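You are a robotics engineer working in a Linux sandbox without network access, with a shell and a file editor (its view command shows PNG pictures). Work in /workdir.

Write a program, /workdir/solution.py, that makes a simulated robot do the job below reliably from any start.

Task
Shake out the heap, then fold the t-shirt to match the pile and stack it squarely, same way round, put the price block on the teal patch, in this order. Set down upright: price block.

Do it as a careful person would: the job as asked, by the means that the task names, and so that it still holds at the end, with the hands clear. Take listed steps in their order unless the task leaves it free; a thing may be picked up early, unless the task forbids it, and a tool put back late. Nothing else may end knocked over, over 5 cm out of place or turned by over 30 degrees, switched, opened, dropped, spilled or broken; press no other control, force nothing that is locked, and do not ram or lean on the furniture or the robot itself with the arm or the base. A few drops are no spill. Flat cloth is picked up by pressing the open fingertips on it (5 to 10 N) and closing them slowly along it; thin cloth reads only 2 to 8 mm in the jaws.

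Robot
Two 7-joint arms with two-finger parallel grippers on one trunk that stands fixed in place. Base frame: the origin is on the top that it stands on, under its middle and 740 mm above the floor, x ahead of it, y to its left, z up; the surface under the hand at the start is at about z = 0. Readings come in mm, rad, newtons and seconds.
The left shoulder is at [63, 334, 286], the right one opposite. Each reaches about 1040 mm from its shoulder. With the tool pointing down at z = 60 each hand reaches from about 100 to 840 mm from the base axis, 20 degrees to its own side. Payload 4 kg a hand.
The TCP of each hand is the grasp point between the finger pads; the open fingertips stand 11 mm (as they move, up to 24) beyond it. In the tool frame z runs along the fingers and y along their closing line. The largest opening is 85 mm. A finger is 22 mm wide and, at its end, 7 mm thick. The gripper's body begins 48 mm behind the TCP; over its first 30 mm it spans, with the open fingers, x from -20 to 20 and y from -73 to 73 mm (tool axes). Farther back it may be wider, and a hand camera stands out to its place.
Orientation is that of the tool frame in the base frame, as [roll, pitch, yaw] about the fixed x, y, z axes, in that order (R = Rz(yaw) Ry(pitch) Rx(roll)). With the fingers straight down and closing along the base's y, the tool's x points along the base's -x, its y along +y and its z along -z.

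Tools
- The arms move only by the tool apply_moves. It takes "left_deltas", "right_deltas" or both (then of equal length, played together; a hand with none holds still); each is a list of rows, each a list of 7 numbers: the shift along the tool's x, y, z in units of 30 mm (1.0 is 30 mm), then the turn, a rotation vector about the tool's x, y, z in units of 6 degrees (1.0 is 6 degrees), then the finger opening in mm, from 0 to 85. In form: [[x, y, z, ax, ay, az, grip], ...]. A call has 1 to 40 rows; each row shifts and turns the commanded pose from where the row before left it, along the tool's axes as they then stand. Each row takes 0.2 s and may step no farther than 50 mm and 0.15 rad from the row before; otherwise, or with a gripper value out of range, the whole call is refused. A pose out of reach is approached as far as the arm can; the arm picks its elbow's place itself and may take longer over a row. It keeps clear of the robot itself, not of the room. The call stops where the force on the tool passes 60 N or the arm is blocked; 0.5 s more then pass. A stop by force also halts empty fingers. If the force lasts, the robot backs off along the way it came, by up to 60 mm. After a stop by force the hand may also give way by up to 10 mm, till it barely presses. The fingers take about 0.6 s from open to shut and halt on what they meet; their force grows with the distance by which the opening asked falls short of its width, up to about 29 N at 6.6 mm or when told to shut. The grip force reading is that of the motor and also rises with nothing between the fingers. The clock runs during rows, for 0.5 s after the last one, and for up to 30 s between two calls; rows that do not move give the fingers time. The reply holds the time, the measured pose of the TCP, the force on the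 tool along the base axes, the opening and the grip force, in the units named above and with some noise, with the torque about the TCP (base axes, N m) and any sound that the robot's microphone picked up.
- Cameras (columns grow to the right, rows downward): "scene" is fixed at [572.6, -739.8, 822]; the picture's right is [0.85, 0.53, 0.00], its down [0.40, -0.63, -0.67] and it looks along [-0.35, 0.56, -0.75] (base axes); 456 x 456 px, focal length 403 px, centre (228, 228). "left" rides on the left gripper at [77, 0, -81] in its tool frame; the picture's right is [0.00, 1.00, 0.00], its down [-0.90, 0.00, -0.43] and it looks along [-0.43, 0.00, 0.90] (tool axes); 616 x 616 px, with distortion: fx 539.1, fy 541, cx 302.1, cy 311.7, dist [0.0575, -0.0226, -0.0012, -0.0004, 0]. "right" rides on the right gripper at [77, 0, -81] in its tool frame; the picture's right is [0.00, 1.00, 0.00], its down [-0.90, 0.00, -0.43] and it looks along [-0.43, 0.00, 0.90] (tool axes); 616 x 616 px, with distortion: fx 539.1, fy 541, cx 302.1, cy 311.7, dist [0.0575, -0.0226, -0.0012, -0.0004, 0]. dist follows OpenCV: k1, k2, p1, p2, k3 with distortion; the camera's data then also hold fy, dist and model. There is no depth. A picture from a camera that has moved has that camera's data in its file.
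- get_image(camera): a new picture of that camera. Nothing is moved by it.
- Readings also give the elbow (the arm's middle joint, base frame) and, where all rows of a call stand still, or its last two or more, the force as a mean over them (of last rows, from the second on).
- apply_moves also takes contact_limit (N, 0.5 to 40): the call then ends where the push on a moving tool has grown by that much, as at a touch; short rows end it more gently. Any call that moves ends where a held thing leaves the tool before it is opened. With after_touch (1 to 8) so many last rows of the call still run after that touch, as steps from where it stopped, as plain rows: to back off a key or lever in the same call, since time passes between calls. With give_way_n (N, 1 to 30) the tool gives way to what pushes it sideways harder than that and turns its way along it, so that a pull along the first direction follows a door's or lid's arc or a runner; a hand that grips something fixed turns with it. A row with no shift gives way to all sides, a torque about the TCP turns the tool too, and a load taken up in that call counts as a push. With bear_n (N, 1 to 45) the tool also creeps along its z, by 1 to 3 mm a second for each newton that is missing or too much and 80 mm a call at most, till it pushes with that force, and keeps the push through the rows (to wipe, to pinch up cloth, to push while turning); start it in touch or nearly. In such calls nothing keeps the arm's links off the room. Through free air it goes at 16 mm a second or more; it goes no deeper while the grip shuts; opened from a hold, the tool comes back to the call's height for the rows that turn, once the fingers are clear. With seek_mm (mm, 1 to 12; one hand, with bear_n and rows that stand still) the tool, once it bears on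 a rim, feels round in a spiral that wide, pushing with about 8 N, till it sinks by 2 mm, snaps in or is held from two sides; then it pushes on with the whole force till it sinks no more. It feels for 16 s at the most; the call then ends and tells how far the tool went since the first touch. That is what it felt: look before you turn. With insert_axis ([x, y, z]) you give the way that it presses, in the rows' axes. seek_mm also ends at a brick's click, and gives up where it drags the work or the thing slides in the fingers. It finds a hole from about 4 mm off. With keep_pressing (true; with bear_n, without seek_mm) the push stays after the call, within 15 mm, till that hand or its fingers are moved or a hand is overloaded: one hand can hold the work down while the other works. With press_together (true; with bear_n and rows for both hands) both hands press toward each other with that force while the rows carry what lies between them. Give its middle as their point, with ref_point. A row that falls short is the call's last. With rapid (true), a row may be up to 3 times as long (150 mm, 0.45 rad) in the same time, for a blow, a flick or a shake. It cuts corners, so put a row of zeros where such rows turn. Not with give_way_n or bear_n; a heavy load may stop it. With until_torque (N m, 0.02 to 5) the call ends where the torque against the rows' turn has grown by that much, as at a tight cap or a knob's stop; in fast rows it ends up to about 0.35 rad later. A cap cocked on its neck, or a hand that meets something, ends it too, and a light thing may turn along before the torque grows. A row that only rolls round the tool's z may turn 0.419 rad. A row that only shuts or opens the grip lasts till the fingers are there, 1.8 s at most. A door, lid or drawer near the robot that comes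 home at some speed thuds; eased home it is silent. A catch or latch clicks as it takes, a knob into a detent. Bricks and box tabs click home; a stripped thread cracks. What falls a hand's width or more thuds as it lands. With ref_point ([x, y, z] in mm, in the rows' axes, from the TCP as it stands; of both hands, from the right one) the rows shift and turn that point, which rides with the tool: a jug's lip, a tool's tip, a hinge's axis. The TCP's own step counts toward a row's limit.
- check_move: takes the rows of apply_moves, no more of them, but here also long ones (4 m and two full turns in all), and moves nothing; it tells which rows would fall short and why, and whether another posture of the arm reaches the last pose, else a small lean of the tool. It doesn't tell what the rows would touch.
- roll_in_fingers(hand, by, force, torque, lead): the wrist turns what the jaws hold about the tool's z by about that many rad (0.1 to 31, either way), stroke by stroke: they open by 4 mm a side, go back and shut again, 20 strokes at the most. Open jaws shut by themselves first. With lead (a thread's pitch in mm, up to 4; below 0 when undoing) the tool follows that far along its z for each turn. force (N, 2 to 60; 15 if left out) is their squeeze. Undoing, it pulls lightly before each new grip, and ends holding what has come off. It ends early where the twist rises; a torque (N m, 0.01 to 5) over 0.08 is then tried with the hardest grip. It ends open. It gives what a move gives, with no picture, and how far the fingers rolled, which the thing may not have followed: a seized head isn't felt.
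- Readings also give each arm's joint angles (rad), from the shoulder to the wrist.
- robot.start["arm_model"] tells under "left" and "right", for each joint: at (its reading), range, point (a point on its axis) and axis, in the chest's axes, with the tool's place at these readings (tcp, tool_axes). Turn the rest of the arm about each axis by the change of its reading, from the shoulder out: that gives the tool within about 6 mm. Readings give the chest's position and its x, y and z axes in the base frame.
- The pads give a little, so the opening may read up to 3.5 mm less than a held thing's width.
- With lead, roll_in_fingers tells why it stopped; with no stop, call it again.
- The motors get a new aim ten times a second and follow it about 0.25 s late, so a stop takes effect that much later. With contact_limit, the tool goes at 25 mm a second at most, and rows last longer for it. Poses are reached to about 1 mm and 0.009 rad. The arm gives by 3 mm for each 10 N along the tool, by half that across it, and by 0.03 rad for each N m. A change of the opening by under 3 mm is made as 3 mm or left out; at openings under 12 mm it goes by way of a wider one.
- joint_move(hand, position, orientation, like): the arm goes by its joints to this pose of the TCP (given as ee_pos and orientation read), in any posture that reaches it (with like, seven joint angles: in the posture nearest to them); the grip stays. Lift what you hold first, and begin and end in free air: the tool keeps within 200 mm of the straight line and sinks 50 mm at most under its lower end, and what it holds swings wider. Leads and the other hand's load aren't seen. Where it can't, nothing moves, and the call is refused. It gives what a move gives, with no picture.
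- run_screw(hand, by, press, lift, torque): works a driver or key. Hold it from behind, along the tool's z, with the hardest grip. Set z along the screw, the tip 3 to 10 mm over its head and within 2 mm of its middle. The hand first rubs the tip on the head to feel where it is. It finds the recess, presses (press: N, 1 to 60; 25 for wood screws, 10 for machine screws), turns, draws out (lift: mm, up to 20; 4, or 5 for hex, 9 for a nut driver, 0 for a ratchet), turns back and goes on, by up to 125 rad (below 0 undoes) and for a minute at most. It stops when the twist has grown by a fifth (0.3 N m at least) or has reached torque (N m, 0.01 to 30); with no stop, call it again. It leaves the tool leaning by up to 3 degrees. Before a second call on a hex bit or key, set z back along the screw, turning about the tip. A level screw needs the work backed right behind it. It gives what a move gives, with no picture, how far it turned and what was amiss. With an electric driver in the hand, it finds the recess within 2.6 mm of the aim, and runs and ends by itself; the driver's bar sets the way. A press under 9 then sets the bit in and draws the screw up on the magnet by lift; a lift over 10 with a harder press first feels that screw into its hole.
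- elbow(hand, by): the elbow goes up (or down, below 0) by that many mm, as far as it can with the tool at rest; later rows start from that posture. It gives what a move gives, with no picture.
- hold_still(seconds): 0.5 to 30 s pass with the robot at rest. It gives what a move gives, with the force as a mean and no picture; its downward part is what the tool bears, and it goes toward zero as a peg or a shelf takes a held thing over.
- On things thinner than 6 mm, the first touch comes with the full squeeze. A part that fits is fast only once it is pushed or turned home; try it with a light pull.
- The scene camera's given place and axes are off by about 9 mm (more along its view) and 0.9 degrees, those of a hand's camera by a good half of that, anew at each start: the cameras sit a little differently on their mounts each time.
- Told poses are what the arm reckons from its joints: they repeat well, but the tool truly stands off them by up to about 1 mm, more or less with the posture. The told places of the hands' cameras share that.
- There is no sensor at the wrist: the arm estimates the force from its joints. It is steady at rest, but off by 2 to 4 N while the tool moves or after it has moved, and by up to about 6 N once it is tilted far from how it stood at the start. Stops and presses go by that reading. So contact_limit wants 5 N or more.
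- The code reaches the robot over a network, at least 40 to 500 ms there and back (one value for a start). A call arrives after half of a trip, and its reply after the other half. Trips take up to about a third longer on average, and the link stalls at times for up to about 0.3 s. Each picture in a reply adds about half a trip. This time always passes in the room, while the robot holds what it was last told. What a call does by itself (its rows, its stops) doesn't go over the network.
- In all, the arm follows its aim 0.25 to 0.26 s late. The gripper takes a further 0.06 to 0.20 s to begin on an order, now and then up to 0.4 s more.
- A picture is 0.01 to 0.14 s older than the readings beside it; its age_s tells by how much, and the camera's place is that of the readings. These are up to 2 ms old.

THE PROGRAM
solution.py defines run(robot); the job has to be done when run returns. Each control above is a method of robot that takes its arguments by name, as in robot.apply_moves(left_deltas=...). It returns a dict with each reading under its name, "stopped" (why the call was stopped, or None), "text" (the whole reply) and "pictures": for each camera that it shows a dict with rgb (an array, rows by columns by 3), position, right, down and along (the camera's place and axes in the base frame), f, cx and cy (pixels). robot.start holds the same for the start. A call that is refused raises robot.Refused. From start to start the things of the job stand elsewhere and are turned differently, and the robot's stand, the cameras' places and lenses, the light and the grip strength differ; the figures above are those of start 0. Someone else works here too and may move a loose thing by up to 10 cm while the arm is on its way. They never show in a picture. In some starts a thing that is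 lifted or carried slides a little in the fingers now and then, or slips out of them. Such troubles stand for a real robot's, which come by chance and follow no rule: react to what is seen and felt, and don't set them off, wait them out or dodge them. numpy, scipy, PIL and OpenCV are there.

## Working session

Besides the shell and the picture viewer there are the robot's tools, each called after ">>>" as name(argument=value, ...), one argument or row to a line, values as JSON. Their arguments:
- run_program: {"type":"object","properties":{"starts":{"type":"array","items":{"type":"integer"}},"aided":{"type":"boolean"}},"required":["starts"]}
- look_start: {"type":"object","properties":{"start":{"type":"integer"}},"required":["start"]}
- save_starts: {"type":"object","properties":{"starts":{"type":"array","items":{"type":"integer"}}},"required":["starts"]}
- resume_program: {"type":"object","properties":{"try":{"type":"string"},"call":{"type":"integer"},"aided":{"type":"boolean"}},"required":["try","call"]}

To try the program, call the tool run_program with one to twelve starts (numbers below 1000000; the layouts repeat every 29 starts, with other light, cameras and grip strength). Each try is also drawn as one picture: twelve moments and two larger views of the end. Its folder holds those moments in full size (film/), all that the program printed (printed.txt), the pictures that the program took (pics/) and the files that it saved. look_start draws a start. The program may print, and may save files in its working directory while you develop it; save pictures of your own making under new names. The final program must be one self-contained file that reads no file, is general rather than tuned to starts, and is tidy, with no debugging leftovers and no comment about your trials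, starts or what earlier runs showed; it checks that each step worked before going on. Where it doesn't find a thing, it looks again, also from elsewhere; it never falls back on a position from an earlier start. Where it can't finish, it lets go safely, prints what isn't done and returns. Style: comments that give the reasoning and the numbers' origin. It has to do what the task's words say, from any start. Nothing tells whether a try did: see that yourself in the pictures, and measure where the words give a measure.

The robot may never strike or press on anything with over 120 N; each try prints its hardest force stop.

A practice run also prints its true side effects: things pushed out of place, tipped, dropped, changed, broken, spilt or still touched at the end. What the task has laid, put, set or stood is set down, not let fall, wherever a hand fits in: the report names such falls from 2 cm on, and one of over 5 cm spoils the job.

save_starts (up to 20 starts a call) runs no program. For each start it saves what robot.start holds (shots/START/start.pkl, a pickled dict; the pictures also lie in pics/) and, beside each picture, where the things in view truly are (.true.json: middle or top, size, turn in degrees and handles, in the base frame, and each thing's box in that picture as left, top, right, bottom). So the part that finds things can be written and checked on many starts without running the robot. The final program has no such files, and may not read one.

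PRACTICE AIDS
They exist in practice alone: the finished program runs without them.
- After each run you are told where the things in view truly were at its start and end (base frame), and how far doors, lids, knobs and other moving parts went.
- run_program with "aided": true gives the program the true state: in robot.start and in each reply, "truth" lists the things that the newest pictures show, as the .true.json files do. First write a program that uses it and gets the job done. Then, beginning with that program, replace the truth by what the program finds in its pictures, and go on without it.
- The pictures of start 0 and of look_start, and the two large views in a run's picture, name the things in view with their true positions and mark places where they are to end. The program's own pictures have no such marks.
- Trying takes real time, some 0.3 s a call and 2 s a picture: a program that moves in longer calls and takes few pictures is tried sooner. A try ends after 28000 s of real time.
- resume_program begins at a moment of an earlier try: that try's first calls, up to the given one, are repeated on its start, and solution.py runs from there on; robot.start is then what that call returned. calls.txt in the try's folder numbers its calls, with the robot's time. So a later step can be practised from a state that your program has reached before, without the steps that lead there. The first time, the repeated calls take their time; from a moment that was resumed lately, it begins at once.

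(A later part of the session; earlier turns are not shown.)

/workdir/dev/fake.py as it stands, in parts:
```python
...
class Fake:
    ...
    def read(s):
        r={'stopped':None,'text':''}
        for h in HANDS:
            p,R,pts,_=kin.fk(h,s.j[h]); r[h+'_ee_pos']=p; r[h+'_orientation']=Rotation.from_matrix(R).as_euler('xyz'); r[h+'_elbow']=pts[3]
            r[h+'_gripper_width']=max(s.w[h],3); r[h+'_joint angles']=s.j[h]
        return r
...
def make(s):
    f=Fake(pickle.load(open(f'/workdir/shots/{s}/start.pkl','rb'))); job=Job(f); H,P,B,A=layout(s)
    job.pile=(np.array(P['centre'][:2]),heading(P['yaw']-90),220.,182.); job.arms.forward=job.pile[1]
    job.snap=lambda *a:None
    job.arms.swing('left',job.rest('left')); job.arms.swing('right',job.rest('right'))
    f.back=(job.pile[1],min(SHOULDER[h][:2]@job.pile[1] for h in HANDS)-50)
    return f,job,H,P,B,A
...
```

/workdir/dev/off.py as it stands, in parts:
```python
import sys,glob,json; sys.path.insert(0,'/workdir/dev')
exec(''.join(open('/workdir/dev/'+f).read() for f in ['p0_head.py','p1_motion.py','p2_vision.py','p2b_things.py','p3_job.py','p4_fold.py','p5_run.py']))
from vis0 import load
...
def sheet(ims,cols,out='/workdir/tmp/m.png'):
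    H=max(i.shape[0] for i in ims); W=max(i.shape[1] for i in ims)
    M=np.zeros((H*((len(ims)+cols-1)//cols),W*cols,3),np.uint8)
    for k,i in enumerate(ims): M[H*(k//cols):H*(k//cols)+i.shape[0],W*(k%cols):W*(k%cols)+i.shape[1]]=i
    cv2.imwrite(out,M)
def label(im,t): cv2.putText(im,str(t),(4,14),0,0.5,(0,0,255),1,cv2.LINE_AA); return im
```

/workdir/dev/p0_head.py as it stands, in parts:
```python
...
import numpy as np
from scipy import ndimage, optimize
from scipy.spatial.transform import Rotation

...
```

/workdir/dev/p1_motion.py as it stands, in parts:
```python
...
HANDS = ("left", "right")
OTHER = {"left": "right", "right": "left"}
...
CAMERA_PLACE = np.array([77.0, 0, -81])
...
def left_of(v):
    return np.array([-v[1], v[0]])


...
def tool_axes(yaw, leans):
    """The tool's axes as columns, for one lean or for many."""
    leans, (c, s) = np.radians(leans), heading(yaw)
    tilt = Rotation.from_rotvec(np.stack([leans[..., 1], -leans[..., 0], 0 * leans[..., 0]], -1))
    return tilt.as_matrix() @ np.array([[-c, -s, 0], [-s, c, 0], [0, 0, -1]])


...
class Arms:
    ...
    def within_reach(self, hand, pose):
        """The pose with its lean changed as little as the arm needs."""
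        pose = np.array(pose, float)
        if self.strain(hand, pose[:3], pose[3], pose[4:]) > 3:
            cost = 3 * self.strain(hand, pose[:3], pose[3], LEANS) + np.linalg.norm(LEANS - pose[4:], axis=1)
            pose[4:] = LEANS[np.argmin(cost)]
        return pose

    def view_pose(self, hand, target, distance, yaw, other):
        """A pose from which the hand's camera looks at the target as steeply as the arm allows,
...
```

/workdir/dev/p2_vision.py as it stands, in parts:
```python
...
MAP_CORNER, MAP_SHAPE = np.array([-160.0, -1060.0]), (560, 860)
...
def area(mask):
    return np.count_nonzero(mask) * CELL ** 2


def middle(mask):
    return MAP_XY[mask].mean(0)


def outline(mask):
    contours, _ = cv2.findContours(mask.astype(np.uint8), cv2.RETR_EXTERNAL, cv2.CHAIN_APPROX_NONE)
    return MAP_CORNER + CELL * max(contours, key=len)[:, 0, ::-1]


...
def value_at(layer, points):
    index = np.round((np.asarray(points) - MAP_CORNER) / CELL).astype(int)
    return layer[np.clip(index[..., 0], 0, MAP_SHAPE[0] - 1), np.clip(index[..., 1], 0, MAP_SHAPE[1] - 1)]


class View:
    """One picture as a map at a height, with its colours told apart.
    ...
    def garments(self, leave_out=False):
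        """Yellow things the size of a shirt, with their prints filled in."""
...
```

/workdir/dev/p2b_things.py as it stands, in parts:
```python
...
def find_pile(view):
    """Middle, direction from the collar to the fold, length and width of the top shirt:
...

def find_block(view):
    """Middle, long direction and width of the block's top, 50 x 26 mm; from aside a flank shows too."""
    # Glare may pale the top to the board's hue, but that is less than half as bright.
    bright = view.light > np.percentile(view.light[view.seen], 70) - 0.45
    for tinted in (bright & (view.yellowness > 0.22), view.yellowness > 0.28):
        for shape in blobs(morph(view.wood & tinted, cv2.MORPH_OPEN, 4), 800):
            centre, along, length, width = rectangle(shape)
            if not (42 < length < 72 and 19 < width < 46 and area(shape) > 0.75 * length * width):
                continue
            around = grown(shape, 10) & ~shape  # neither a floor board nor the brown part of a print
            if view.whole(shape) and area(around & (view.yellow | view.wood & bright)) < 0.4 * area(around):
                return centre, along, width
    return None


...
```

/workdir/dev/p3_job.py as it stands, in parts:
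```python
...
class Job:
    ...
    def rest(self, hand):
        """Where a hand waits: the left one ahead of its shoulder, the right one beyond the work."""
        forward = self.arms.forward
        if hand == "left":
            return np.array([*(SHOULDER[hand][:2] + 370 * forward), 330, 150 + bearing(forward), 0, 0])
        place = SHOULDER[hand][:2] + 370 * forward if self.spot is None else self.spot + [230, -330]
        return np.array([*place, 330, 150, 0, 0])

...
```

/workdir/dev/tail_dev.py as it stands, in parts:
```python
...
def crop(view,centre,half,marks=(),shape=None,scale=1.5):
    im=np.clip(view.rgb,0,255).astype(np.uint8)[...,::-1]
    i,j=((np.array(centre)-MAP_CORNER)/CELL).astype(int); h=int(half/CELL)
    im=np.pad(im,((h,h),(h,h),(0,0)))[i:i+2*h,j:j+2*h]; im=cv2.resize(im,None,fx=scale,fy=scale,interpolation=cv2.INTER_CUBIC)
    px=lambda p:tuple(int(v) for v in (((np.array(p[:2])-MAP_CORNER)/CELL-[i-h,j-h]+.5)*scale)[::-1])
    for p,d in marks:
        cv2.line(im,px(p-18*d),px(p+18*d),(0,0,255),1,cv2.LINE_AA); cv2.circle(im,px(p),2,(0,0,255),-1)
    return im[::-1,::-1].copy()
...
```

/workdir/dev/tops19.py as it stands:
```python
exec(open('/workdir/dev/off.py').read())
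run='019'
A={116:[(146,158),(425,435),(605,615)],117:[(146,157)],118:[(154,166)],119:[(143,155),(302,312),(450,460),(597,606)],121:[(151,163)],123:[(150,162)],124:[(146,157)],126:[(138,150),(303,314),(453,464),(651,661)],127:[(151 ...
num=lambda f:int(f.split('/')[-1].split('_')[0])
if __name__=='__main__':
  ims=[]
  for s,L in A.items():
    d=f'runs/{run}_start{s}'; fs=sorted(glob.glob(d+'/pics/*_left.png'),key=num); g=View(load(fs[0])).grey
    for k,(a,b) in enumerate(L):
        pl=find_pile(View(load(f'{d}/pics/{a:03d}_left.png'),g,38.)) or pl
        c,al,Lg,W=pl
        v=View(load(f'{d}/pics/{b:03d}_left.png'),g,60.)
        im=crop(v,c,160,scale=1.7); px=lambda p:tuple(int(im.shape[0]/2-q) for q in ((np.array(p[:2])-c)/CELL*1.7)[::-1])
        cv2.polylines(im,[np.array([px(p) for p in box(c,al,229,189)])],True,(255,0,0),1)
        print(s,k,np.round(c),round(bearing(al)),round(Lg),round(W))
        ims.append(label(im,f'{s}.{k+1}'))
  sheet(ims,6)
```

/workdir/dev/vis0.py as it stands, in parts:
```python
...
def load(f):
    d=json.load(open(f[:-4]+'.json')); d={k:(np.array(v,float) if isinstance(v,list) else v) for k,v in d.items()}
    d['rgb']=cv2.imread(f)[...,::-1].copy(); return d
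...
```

View /workdir/tmp/m.png

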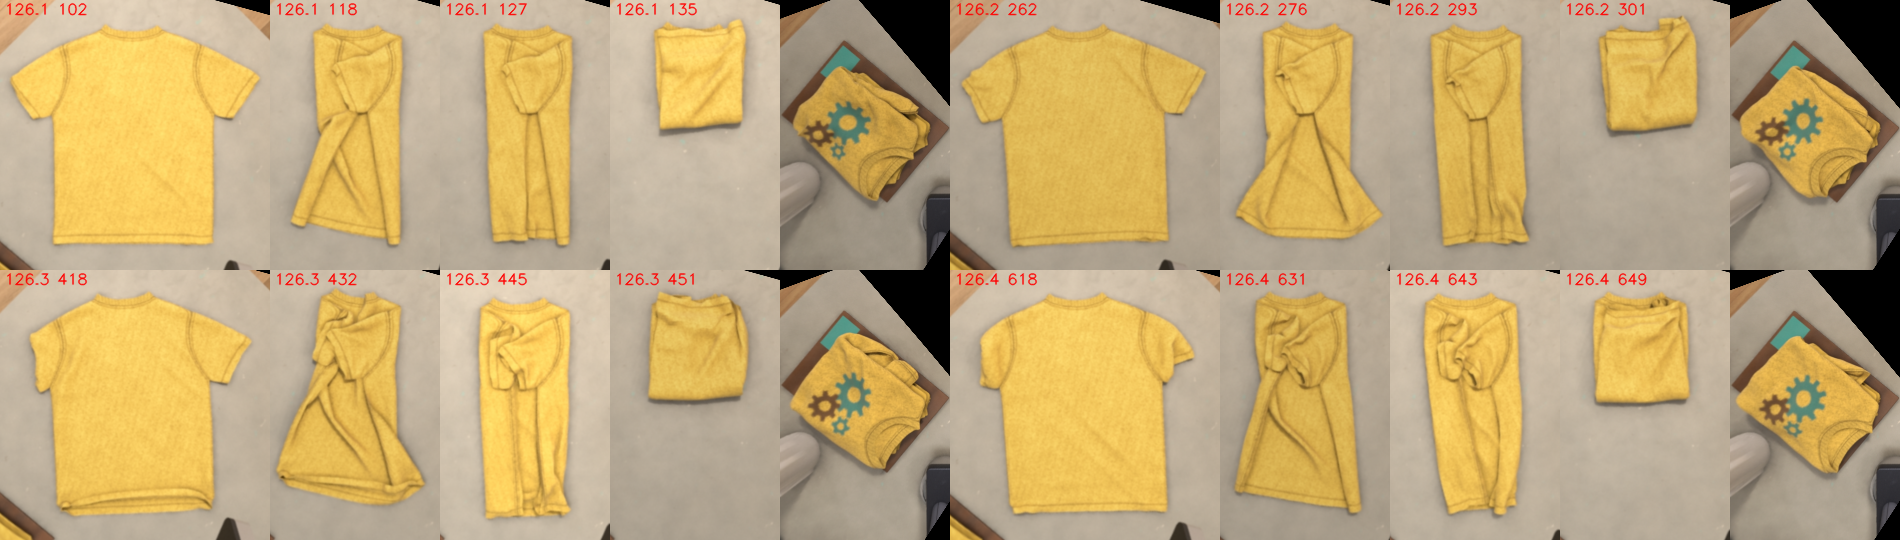

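View /workdir/runs/019_start126/film.png

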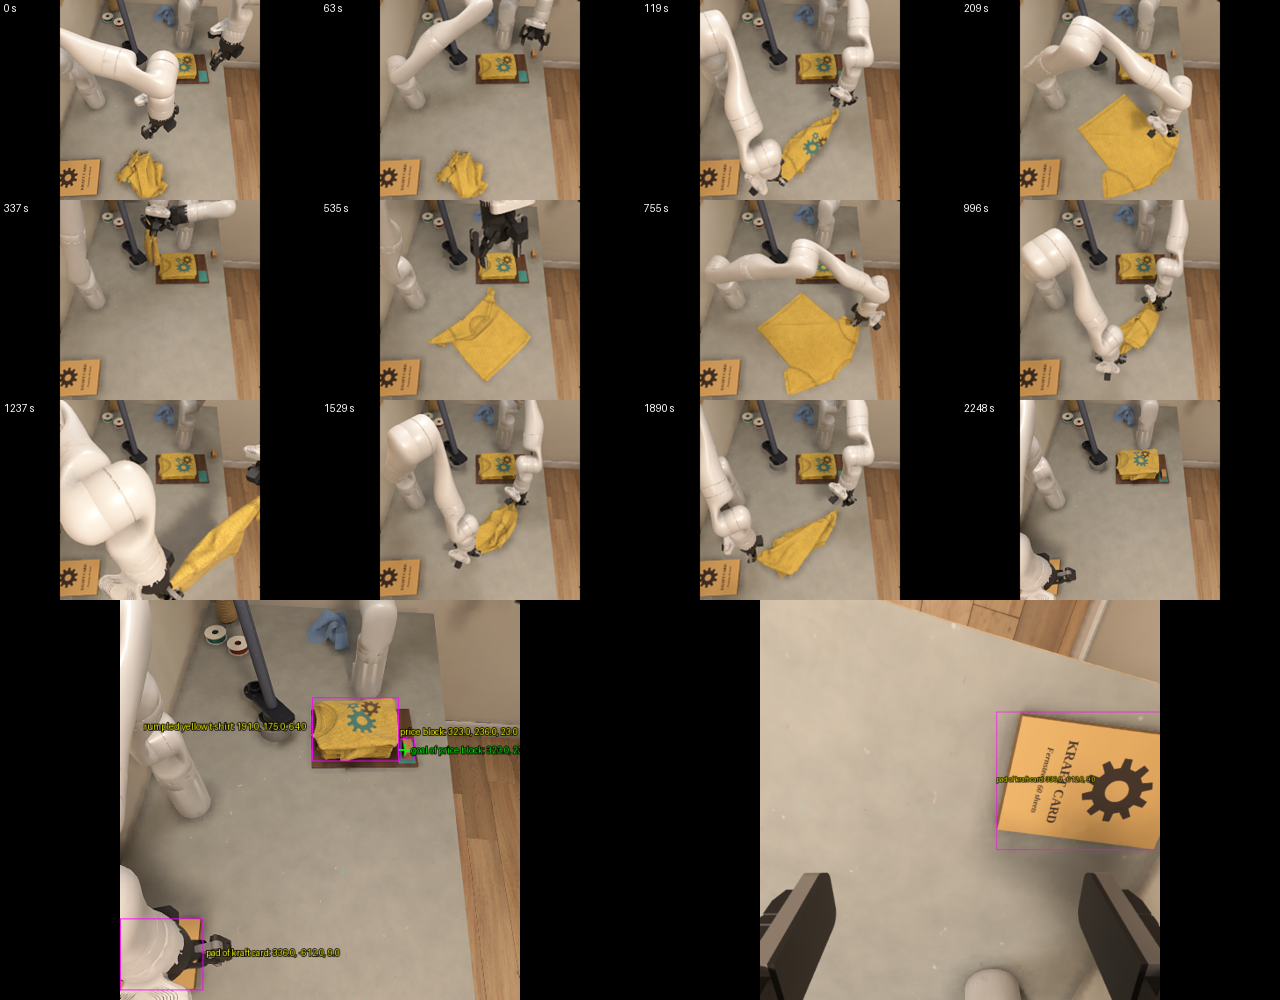

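```bash
cd /workdir; cat > dev/m19.py <<'E'
__name__='x'
exec(open('/workdir/dev/tops19.py').read())
I=lambda v:[int(round(float(x))) for x in v]
for s,L in A.items():
    d=f'runs/019_start{s}'; fs=sorted(glob.glob(d+'/pics/*_left.png'),key=num); g=View(load(fs[0])).grey
    for k,(a,b) in enumerate(L):
        c,al,Lg,W=find_pile(View(load(f'{d}/pics/{a:03d}_left.png'),g,38.))
        v=View(load(f'{d}/pics/{b:03d}_left.png'),g,60.); ax=np.array([al,left_of(al)]).T
        shape=[x for x in v.garments() if value_at(x,c)][0]
        ah,ac=((outline(shape)-c)@ax).T; out=[]
        for run_,off,lim in ((ah,ac,Lg/2-20),(ah,-ac,Lg/2-20),(ac,ah,W/2-12)):
            m=(off>50)&(np.abs(run_)<lim); t,e=run_[m],off[m]
            ends=[np.median(e[t<t.min()+25]),np.median(e[t>t.max()-25])]
            ch=e-np.interp(t,[t.min()+12,t.max()-12],ends)
            out.append(f'med {e.max()-np.median(e):4.0f} chord {ch.max():3.0f} taper {ends[1]-ends[0]:4.0f} max {e.max():3.0f}|')
        print(f'{s}.{k+1}','cam',I((v.picture['position'][:2]-c)@ax),int(v.picture['position'][2]),*out)
E
python3 dev/m19.py
cat > dev/t7.py <<'E'
exec(open('/workdir/dev/fake.py').read())
I=lambda v:[int(round(float(x))) for x in v]
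for s in map(int,sys.argv[1:]):
    f,job,H,P,B,A=make(s); job.edge=B['centre'][0]+56
    job.spot=np.array([248.,-204]) if s==10 else np.array([max(136,job.edge-405),P['centre'][1]-388])
    c,al=job.pile[:2]; ax=np.array([al,left_of(al)]).T; r=[]
    for hand in HANDS:
      for yaw in (130,165,200):
        try:
            p=job.arms.view_pose(hand,np.array([*c,60]),490,yaw,job.arms.within_reach(OTHER[hand],job.rest(OTHER[hand])))
            cam=p[:3]+tool_axes(p[3],p[4:])@CAMERA_PLACE; r.append((hand[0],yaw,I((cam[:2]-c)@ax),int(cam[2])))
        except Trouble: r.append((hand[0],yaw,None))
    print(s,r)
E
python3 dev/t7.py 0 1 10 12 14
```

```text
116.1 cam [77, -83] 537 med   15 chord  19 taper   -2 max  99| med    5 chord   4 taper  -12 max  98| med    2 chord   5 taper   -1 max 112|
116.2 cam [78, -80] 538 med   13 chord   4 taper  -27 max 107| med    2 chord   2 taper   -3 max  88| med    3 chord   7 taper    4 max 113|
116.3 cam [103, -58] 536 med    2 chord   2 taper   -2 max  82| med   12 chord  15 taper   -2 max  99| med    4 chord   6 taper   -2 max 120|
117.1 cam [29, -76] 543 med    4 chord   7 taper   -2 max  92| med    8 chord  10 taper   -6 max 100| med    4 chord   3 taper  -10 max 116|
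118.1 cam [31, -47] 546 med   14 chord  31 taper    1 max 118| med    4 chord   6 taper    2 max  94| med    4 chord   4 taper   -4 max 123|
119.1 cam [33, -54] 545 med   13 chord  15 taper  -16 max 114| med    7 chord   9 taper   -1 max  96| med    4 chord   5 taper    1 max 119|
119.2 cam [35, -52] 545 med   15 chord  24 taper  -21 max 118| med    4 chord   1 taper   -3 max  93| med    5 chord  13 taper   -3 max 116|
119.3 cam [33, -53] 547 med   13 chord  17 taper   -5 max 107| med    3 chord   3 taper   -2 max  90| med    6 chord   6 taper   -4 max 131|
119.4 cam [35, -49] 547 med   13 chord  21 taper   -6 max 109| med    3 chord   3 taper   -2 max  90| med   10 chord   8 taper  -17 max 130|
121.1 cam [100, -74] 535 med    6 chord   5 taper  -19 max  98| med    3 chord   4 taper   -1 max  91| med    4 chord  18 taper  -14 max 120|
123.1 cam [107, -44] 535 med    7 chord   8 taper   -2 max  88| med    8 chord   3 taper   -7 max  96| med    3 chord   8 taper   -4 max 109|
124.1 cam [28, -52] 546 med    7 chord   3 taper   -8 max  97| med   11 chord  10 taper   -4 max  98| med    3 chord   1 taper   -1 max 118|
126.1 cam [-100, -189] 502 med   10 chord   5 taper  -19 max  97| med   13 chord  15 taper   -5 max 109| med   22 chord  33 taper  -27 max 135|
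126.2 cam [-99, -189] 502 med   13 chord  16 taper  -10 max 110| med    5 chord   9 taper   -2 max 104| med   12 chord   6 taper   11 max 135|
126.3 cam [-98, -190] 503 med    3 chord   3 taper    4 max  97| med    5 chord  18 taper   11 max 118| med    2 chord   4 taper   -2 max 125|
126.4 cam [-100, -188] 502 med    3 chord   1 taper   -2 max  96| med   19 chord  21 taper   -4 max 116| med    6 chord   6 taper    8 max 131|
127.1 cam [102, -47] 534 med   12 chord   4 taper  -18 max 105| med   14 chord  14 taper   -0 max 101| med    2 chord   4 taper    4 max 113|
127.2 cam [104, -45] 535 med    2 chord   2 taper    0 max  82| med    8 chord  13 taper   -6 max 104| med    4 chord   3 taper  -12 max 120|
128.1 cam [37, -22] 547 med    9 chord  17 taper  -19 max 106| med    5 chord   6 taper   -2 max  89| med    5 chord  13 taper   -0 max 127|
128.2 cam [37, -21] 547 med   14 chord  30 taper  -13 max 120| med    5 chord   6 taper   -3 max  90| med    2 chord   2 taper    2 max 106|
128.3 cam [10, -24] 548 med   12 chord  10 taper  -16 max 108| med    4 chord   4 taper   -0 max  87| med    6 chord   6 taper   -3 max 122|
130.1 cam [5, -77] 544 med   16 chord  21 taper  -10 max 117| med    5 chord   4 taper  -14 max 105| med    2 chord   4 taper    2 max 116|
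130.2 cam [7, -75] 543 med   10 chord  13 taper  -14 max 114| med    2 chord   4 taper   -4 max  96| med    2 chord   2 taper    0 max 116|
132.1 cam [30, -52] 548 med    6 chord  16 taper   -8 max 107| med    4 chord   7 taper   -4 max  95| med    4 chord   1 taper    4 max 122|
0 [('l', 130, [107, -54], 535), ('l', 165, [74, -86], 536), ('l', 200, [45, -58], 544), ('r', 130, [-44, -48], 545), ('r', 165, [-1, -8], 550), ('r', 200, [-4, -6], 550)]
1 [('l', 130, [35, -75], 543), ('l', 165, [1, -59], 546), ('l', 200, [-4, -6], 550), ('r', 130, [8, 1], 550), ('r', 165, [-1, 42], 548), ('r', 200, [-4, 95], 540)]
10 [('l', 130, [-100, -189], 501), ('l', 165, [-57, -177], 513), ('l', 200, [-67, -112], 501), ('r', 130, [-53, -54], 544), ('r', 165, [-26, -21], 548), ('r', 200, [13, 15], 549)]
12 [('l', 130, [36, -20], 548), ('l', 165, [1, -8], 550), ('l', 200, [-3, -6], 550), ('r', 130, [8, 2], 550), ('r', 165, [-6, 42], 548), ('r', 200, [39, 75], 542)]
14 [('l', 130, [10, -75], 544), ('l', 165, [26, -33], 548), ('l', 200, [-4, -6], 550), ('r', 130, [8, 1], 550), ('r', 165, [-1, 42], 548), ('r', 200, [-4, 95], 540)]
```

```bash
cd /workdir; cat > dev/steps19b.py <<'E'
import sys,pickle
__name__='x'
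exec(open('/workdir/dev/tops19.py').read())
ims=[]
def trio(row,tag,top):
    i=max(i for i,(v,sh) in enumerate(row) if area(sh)>115000); row=row[i:]; c=middle(row[0][1])
    strips=[r for r in row[1:] if area(r[1])>55000]
    r=[crop(v,c-[20,0],250,scale=0.9)[:,50:175] for v,sh in (strips[0],strips[-1])]
    ims.append(label(np.hstack(r+[top]).copy(),tag))
for s,L in A.items():
  if s==126: continue
  for k,(a,b) in enumerate(L):
    d=f'runs/019_start{s}'; rs=sorted(glob.glob(d+'/pics/*_right.png'),key=num); g=View(load(rs[1])).grey; row=[]
    for f in [f for f in rs if num(f)<a][-7:]:
        v=View(load(f),g); sh=[x for x in v.garments() if area(x)>25000]
        if sh: row.append((v,min(sh,key=lambda x:middle(x)[1])))
    pl=find_pile(View(load(f'{d}/pics/{a:03d}_left.png'),None,38.))
    trio(row,f'{s}.{k+1}',crop(View(load(f'{d}/pics/{b:03d}_left.png'),None,60.),pl[0],250,scale=.9)[:,50:175])
for d in sorted(glob.glob('runs/018_start*')):
    row=[]
    for f in sorted(glob.glob(d+'/v*.pkl'))[-6:]:
        pic,g,sh=pickle.load(open(f,'rb')); row.append((View(pic,g),np.unpackbits(sh)[:MAP_SHAPE[0]*MAP_SHAPE[1]].reshape(MAP_SHAPE)>0))
    pic,grey,pile,pp,truth=pickle.load(open(d+'/top1.pkl','rb'))
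    trio(row,'018 '+d[14:],crop(View(pic,grey,60.),pile[0],250,scale=.9)[:,50:175])
sheet(ims,5)
E
python3 dev/steps19b.py; ls runs/017_start*/*r.pkl
```

```text
ls: cannot access 'runs/017_start*/*r.pkl': No such file or directory
```

View /workdir/tmp/m.png

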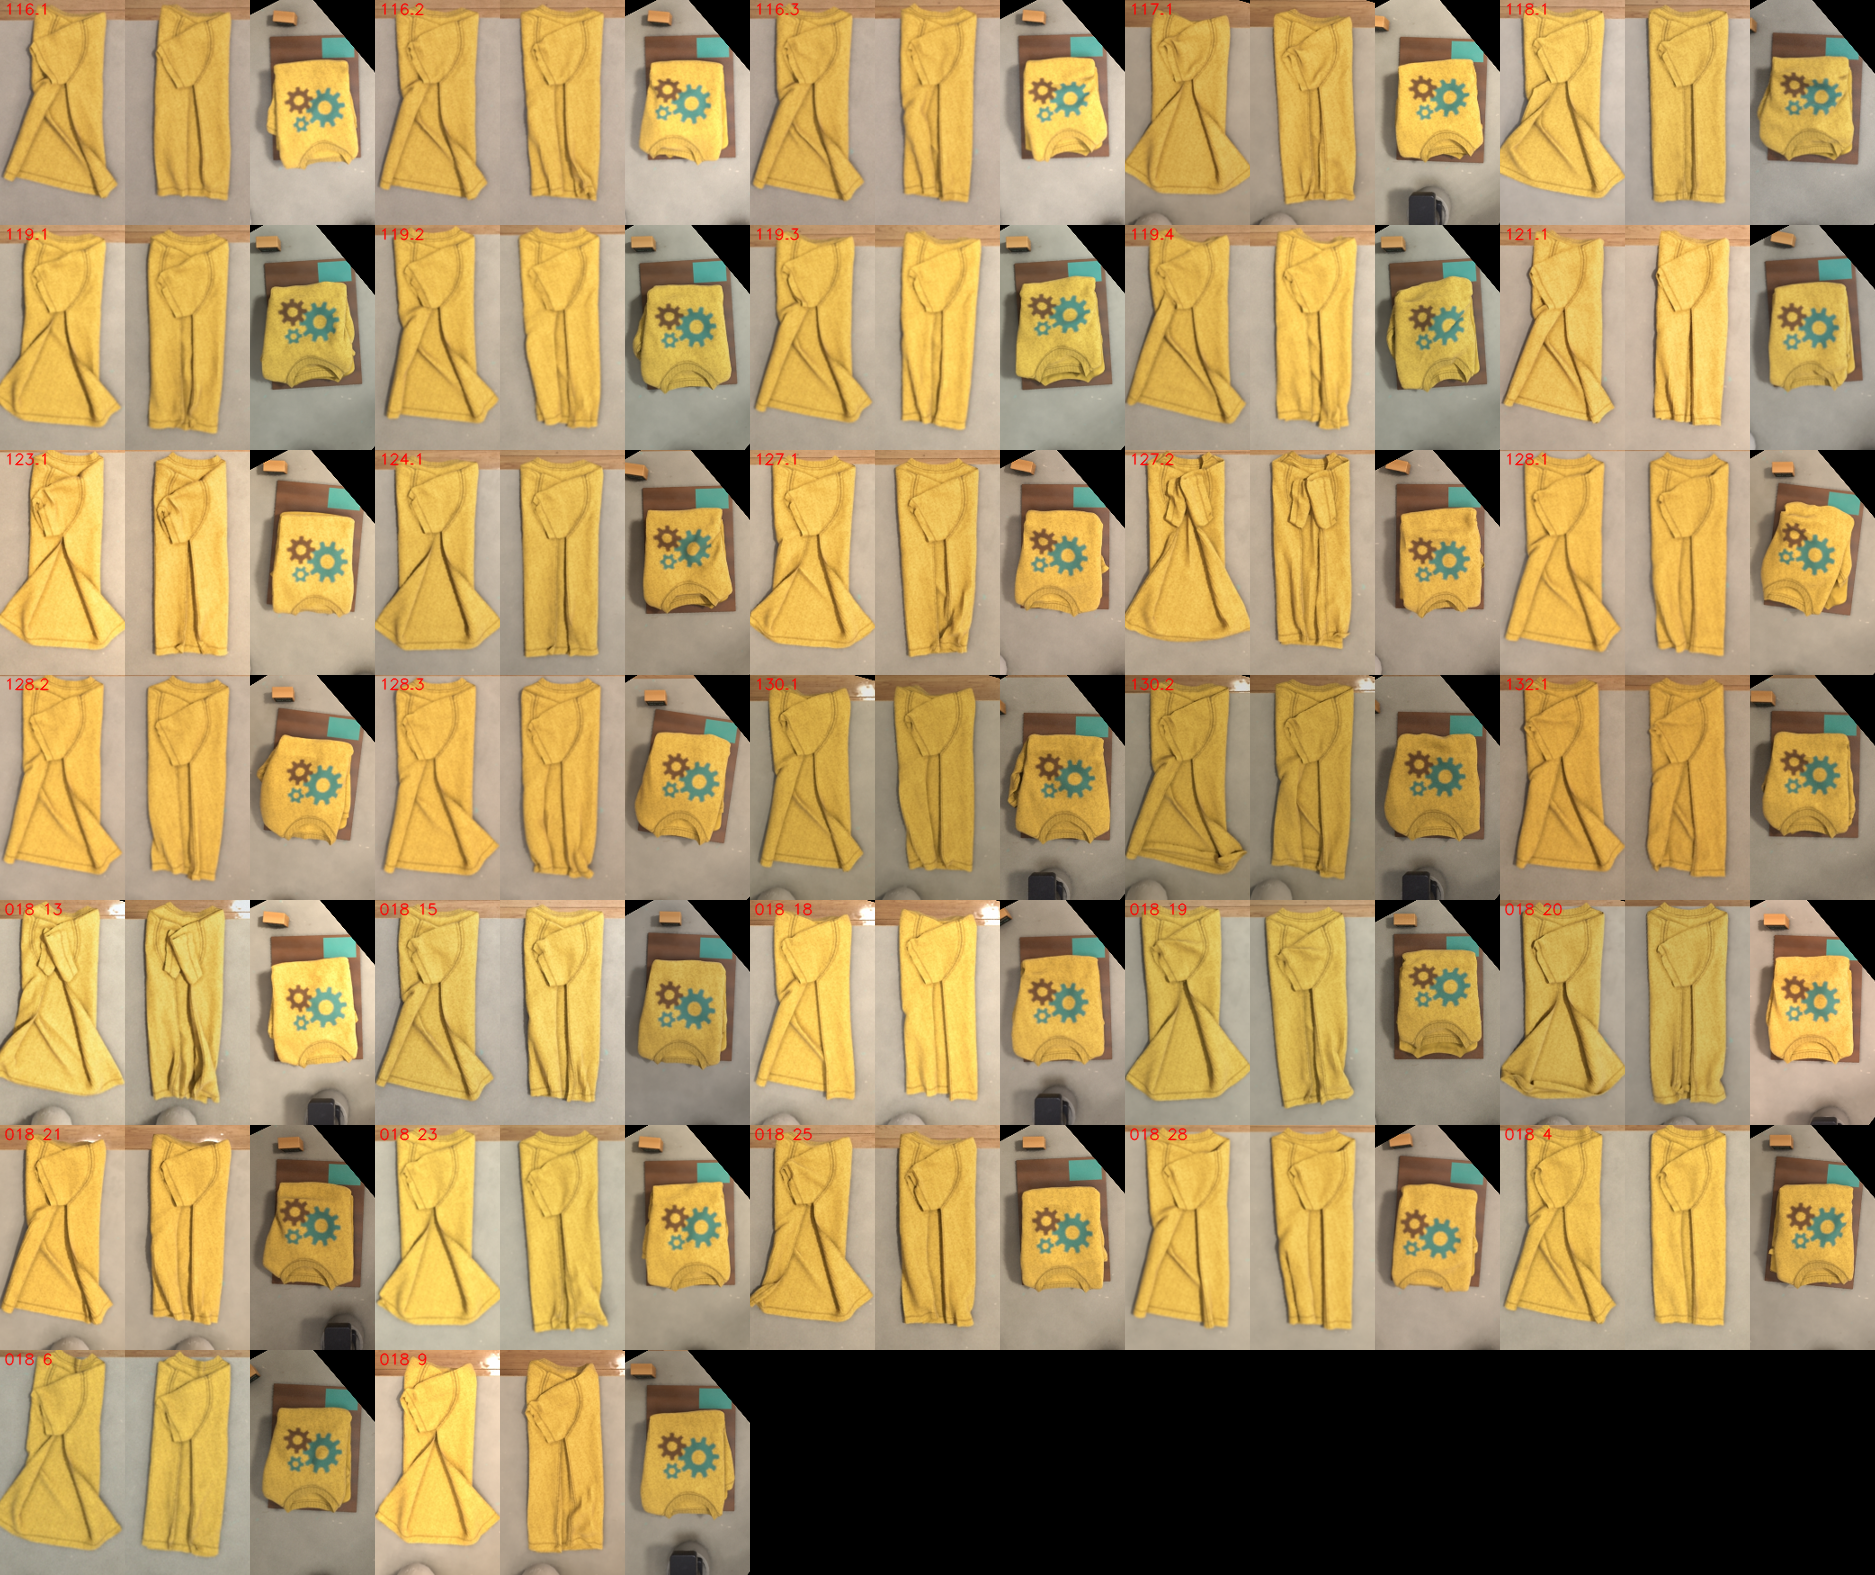

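```bash
cd /workdir; cat > dev/m19b.py <<'E'
__name__='x'
exec(open('/workdir/dev/tops19.py').read())
import pickle
from scipy import stats
items=[]
for s,L in A.items():
    d=f'runs/019_start{s}'; fs=sorted(glob.glob(d+'/pics/*_left.png'),key=num); g=View(load(fs[0])).grey
    for k,(a,b) in enumerate(L):
        items.append((f'{s}.{k+1}',find_pile(View(load(f'{d}/pics/{a:03d}_left.png'),g,38.)),View(load(f'{d}/pics/{b:03d}_left.png'),g,60.)))
for d in sorted(glob.glob('runs/018_start*')):
    pic,grey,pile,pp,truth=pickle.load(open(d+'/top1.pkl','rb')); items.append(('18_'+d[14:],pile,View(pic,grey,60.)))
bad={'116.1','118.1','119.2','119.4','127.1','128.2','130.1','126.3','126.4','126.1','18_21'}
rows=[]
for tag,(c,al,Lg,W),v in items:
    Lg+=9;W+=7
    ax=np.array([al,left_of(al)]).T; shape=[x for x in v.garments() if value_at(x,c)][0]
    ah,ac=((outline(shape)-c)@ax).T; r=[]
    for run_,off,lim in ((ah,ac,Lg/2-25),(ah,-ac,Lg/2-25),(ac,ah,W/2-15)):
        m=(off>50)&(np.abs(run_)<lim); t,e=run_[m],off[m]
        sl,ic=stats.theilslopes(e,t)[:2]; res=e-sl*t
        r.append([e.max()-np.median(e),res.max()-np.median(res),res.max()-np.percentile(res,25),abs(sl)*2*lim,e.max()])
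    r=np.array(r); rows.append((r[:,2].max(),f"{tag:6s} {'BAD' if tag in bad else '   '} med {r[:,0].max():3.0f} ts {r[:,1].max():3.0f} ts25 {r[:,2].max():3.0f} taper {r[:,3].max():3.0f} beyond {max(r[0,4]-94.5,r[1,4]-94.5):3.0f} {r[2,4]-114.5:3.0f} teal {area(shape&v.teal):.0f}"))
for _,r in sorted(rows): print(r)
E
python3 dev/m19b.py
```

```text
18_15      med  10 ts   3 ts25   4 taper  31 beyond  13   1 teal 3308
130.2      med  10 ts   3 ts25   4 taper  31 beyond  20   2 teal 3148
128.3      med  12 ts   5 ts25   5 taper  27 beyond  13   7 teal 3156
117.1      med   8 ts   4 ts25   5 taper  18 beyond   6   2 teal 2848
116.2      med  13 ts   3 ts25   6 taper  34 beyond  12  -2 teal 2940
119.3      med  13 ts   4 ts25   6 taper  23 beyond  12  16 teal 2932
124.1      med  11 ts   5 ts25   6 taper  13 beyond   3   4 teal 2724
18_19      med   6 ts   6 ts25   6 taper   5 beyond   3  22 teal 3220
18_6       med  11 ts   5 ts25   6 taper  31 beyond  11   6 teal 3032
18_28      med   7 ts   7 ts25   7 taper  10 beyond   0   2 teal 3184
18_25      med   7 ts   6 ts25   8 taper  11 beyond   1  -6 teal 3288
18_4       med   8 ts   8 ts25   8 taper  18 beyond   4   6 teal 3168
18_18      med   7 ts   6 ts25   8 taper  33 beyond  18  10 teal 3076
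119.1      med  13 ts   7 ts25   8 taper  33 beyond  20   4 teal 3116
123.1      med   8 ts   6 ts25   9 taper  12 beyond   2  -5 teal 3128
18_9       med   9 ts   6 ts25   9 taper  21 beyond  10  -0 teal 3316
18_23      med   9 ts   7 ts25   9 taper  16 beyond   4   4 teal 3064
116.3      med  12 ts   8 ts25  10 taper  14 beyond   4   5 teal 2628
126.2      med  12 ts   7 ts25  10 taper  22 beyond  15  20 teal 2676
18_13      med  11 ts   8 ts25  10 taper   9 beyond   5   2 teal 3140
127.2      med   8 ts   9 ts25  11 taper  17 beyond  10   6 teal 3160
18_20      med   8 ts   8 ts25  11 taper  10 beyond   4   8 teal 3064
121.1      med   7 ts   5 ts25  12 taper  22 beyond   4   5 teal 3096
132.1      med   6 ts   8 ts25  12 taper  18 beyond  12   8 teal 3020
128.1      med   9 ts   8 ts25  13 taper  30 beyond  12  12 teal 3040
127.1  BAD med  14 ts  14 ts25  14 taper  25 beyond  10  -2 teal 3172
18_21  BAD med  15 ts   5 ts25  14 taper  36 beyond  11   5 teal 3036
126.3  BAD med   5 ts   6 ts25  15 taper   7 beyond  23  10 teal 2032
126.4  BAD med  19 ts  10 ts25  15 taper  19 beyond  22  17 teal 2684
116.1  BAD med  15 ts  14 ts25  16 taper  16 beyond   5  -2 teal 2796
119.4  BAD med  13 ts  13 ts25  18 taper  26 beyond  14  16 teal 2844
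128.2  BAD med  14 ts  13 ts25  20 taper   8 beyond  26  -8 teal 3028
130.1  BAD med  16 ts  11 ts25  20 taper  17 beyond  22   2 teal 2992
119.2  BAD med  15 ts  15 ts25  22 taper  25 beyond  23   2 teal 3160
118.1  BAD med  14 ts  14 ts25  28 taper   3 beyond  24   8 teal 2648
126.1  BAD med  24 ts  32 ts25  48 taper  34 beyond  15  20 teal 2616
```

```bash
cd /workdir; for p in p0_head p1_motion p2_vision p2b_things p3_job p4_fold p5_run; do cp dev/$p.py dev/old/${p}_019.py; done; python3 - <<'E'
def edit(p,*pairs):
    p='dev/'+p+'.py'; s=open(p).read()
    for old,new in pairs:
        assert s.count(old)==1,(p,old[:60],s.count(old)); s=s.replace(old,new)
    open(p,'w').write(s)
import re
edit('p0_head',("from scipy import ndimage, optimize\n","from scipy import ndimage, optimize, stats\n"))
for p in ('p2_vision','p2b_things'):
    s=open(f'dev/{p}.py').read(); print(p,'stats' in s,'def find_block' in s)
E
grep -n "stats" dev/p*.py; cat dev/p5_run.py | head -5; grep -n "def set_block" dev/p*.py
```

```text
p2_vision True False
p2b_things False True
dev/p0_head.py:17:from scipy import ndimage, optimize, stats
dev/p2_vision.py:44:    count, labels, stats, _ = cv2.connectedComponentsWithStats(mask.astype(np.uint8))
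dev/p2_vision.py:45:    order = 1 + np.argsort(-stats[1:count, cv2.CC_STAT_AREA])
dev/p2_vision.py:46:    return [labels == i for i in order if stats[i, cv2.CC_STAT_AREA] * CELL ** 2 >= least_area]

    # ----- the price block

    def set_block(self):
        with contextlib.suppress(Trouble):  # the stack may now hide part of the patch, seen whole before
dev/p5_run.py:4:    def set_block(self):
```

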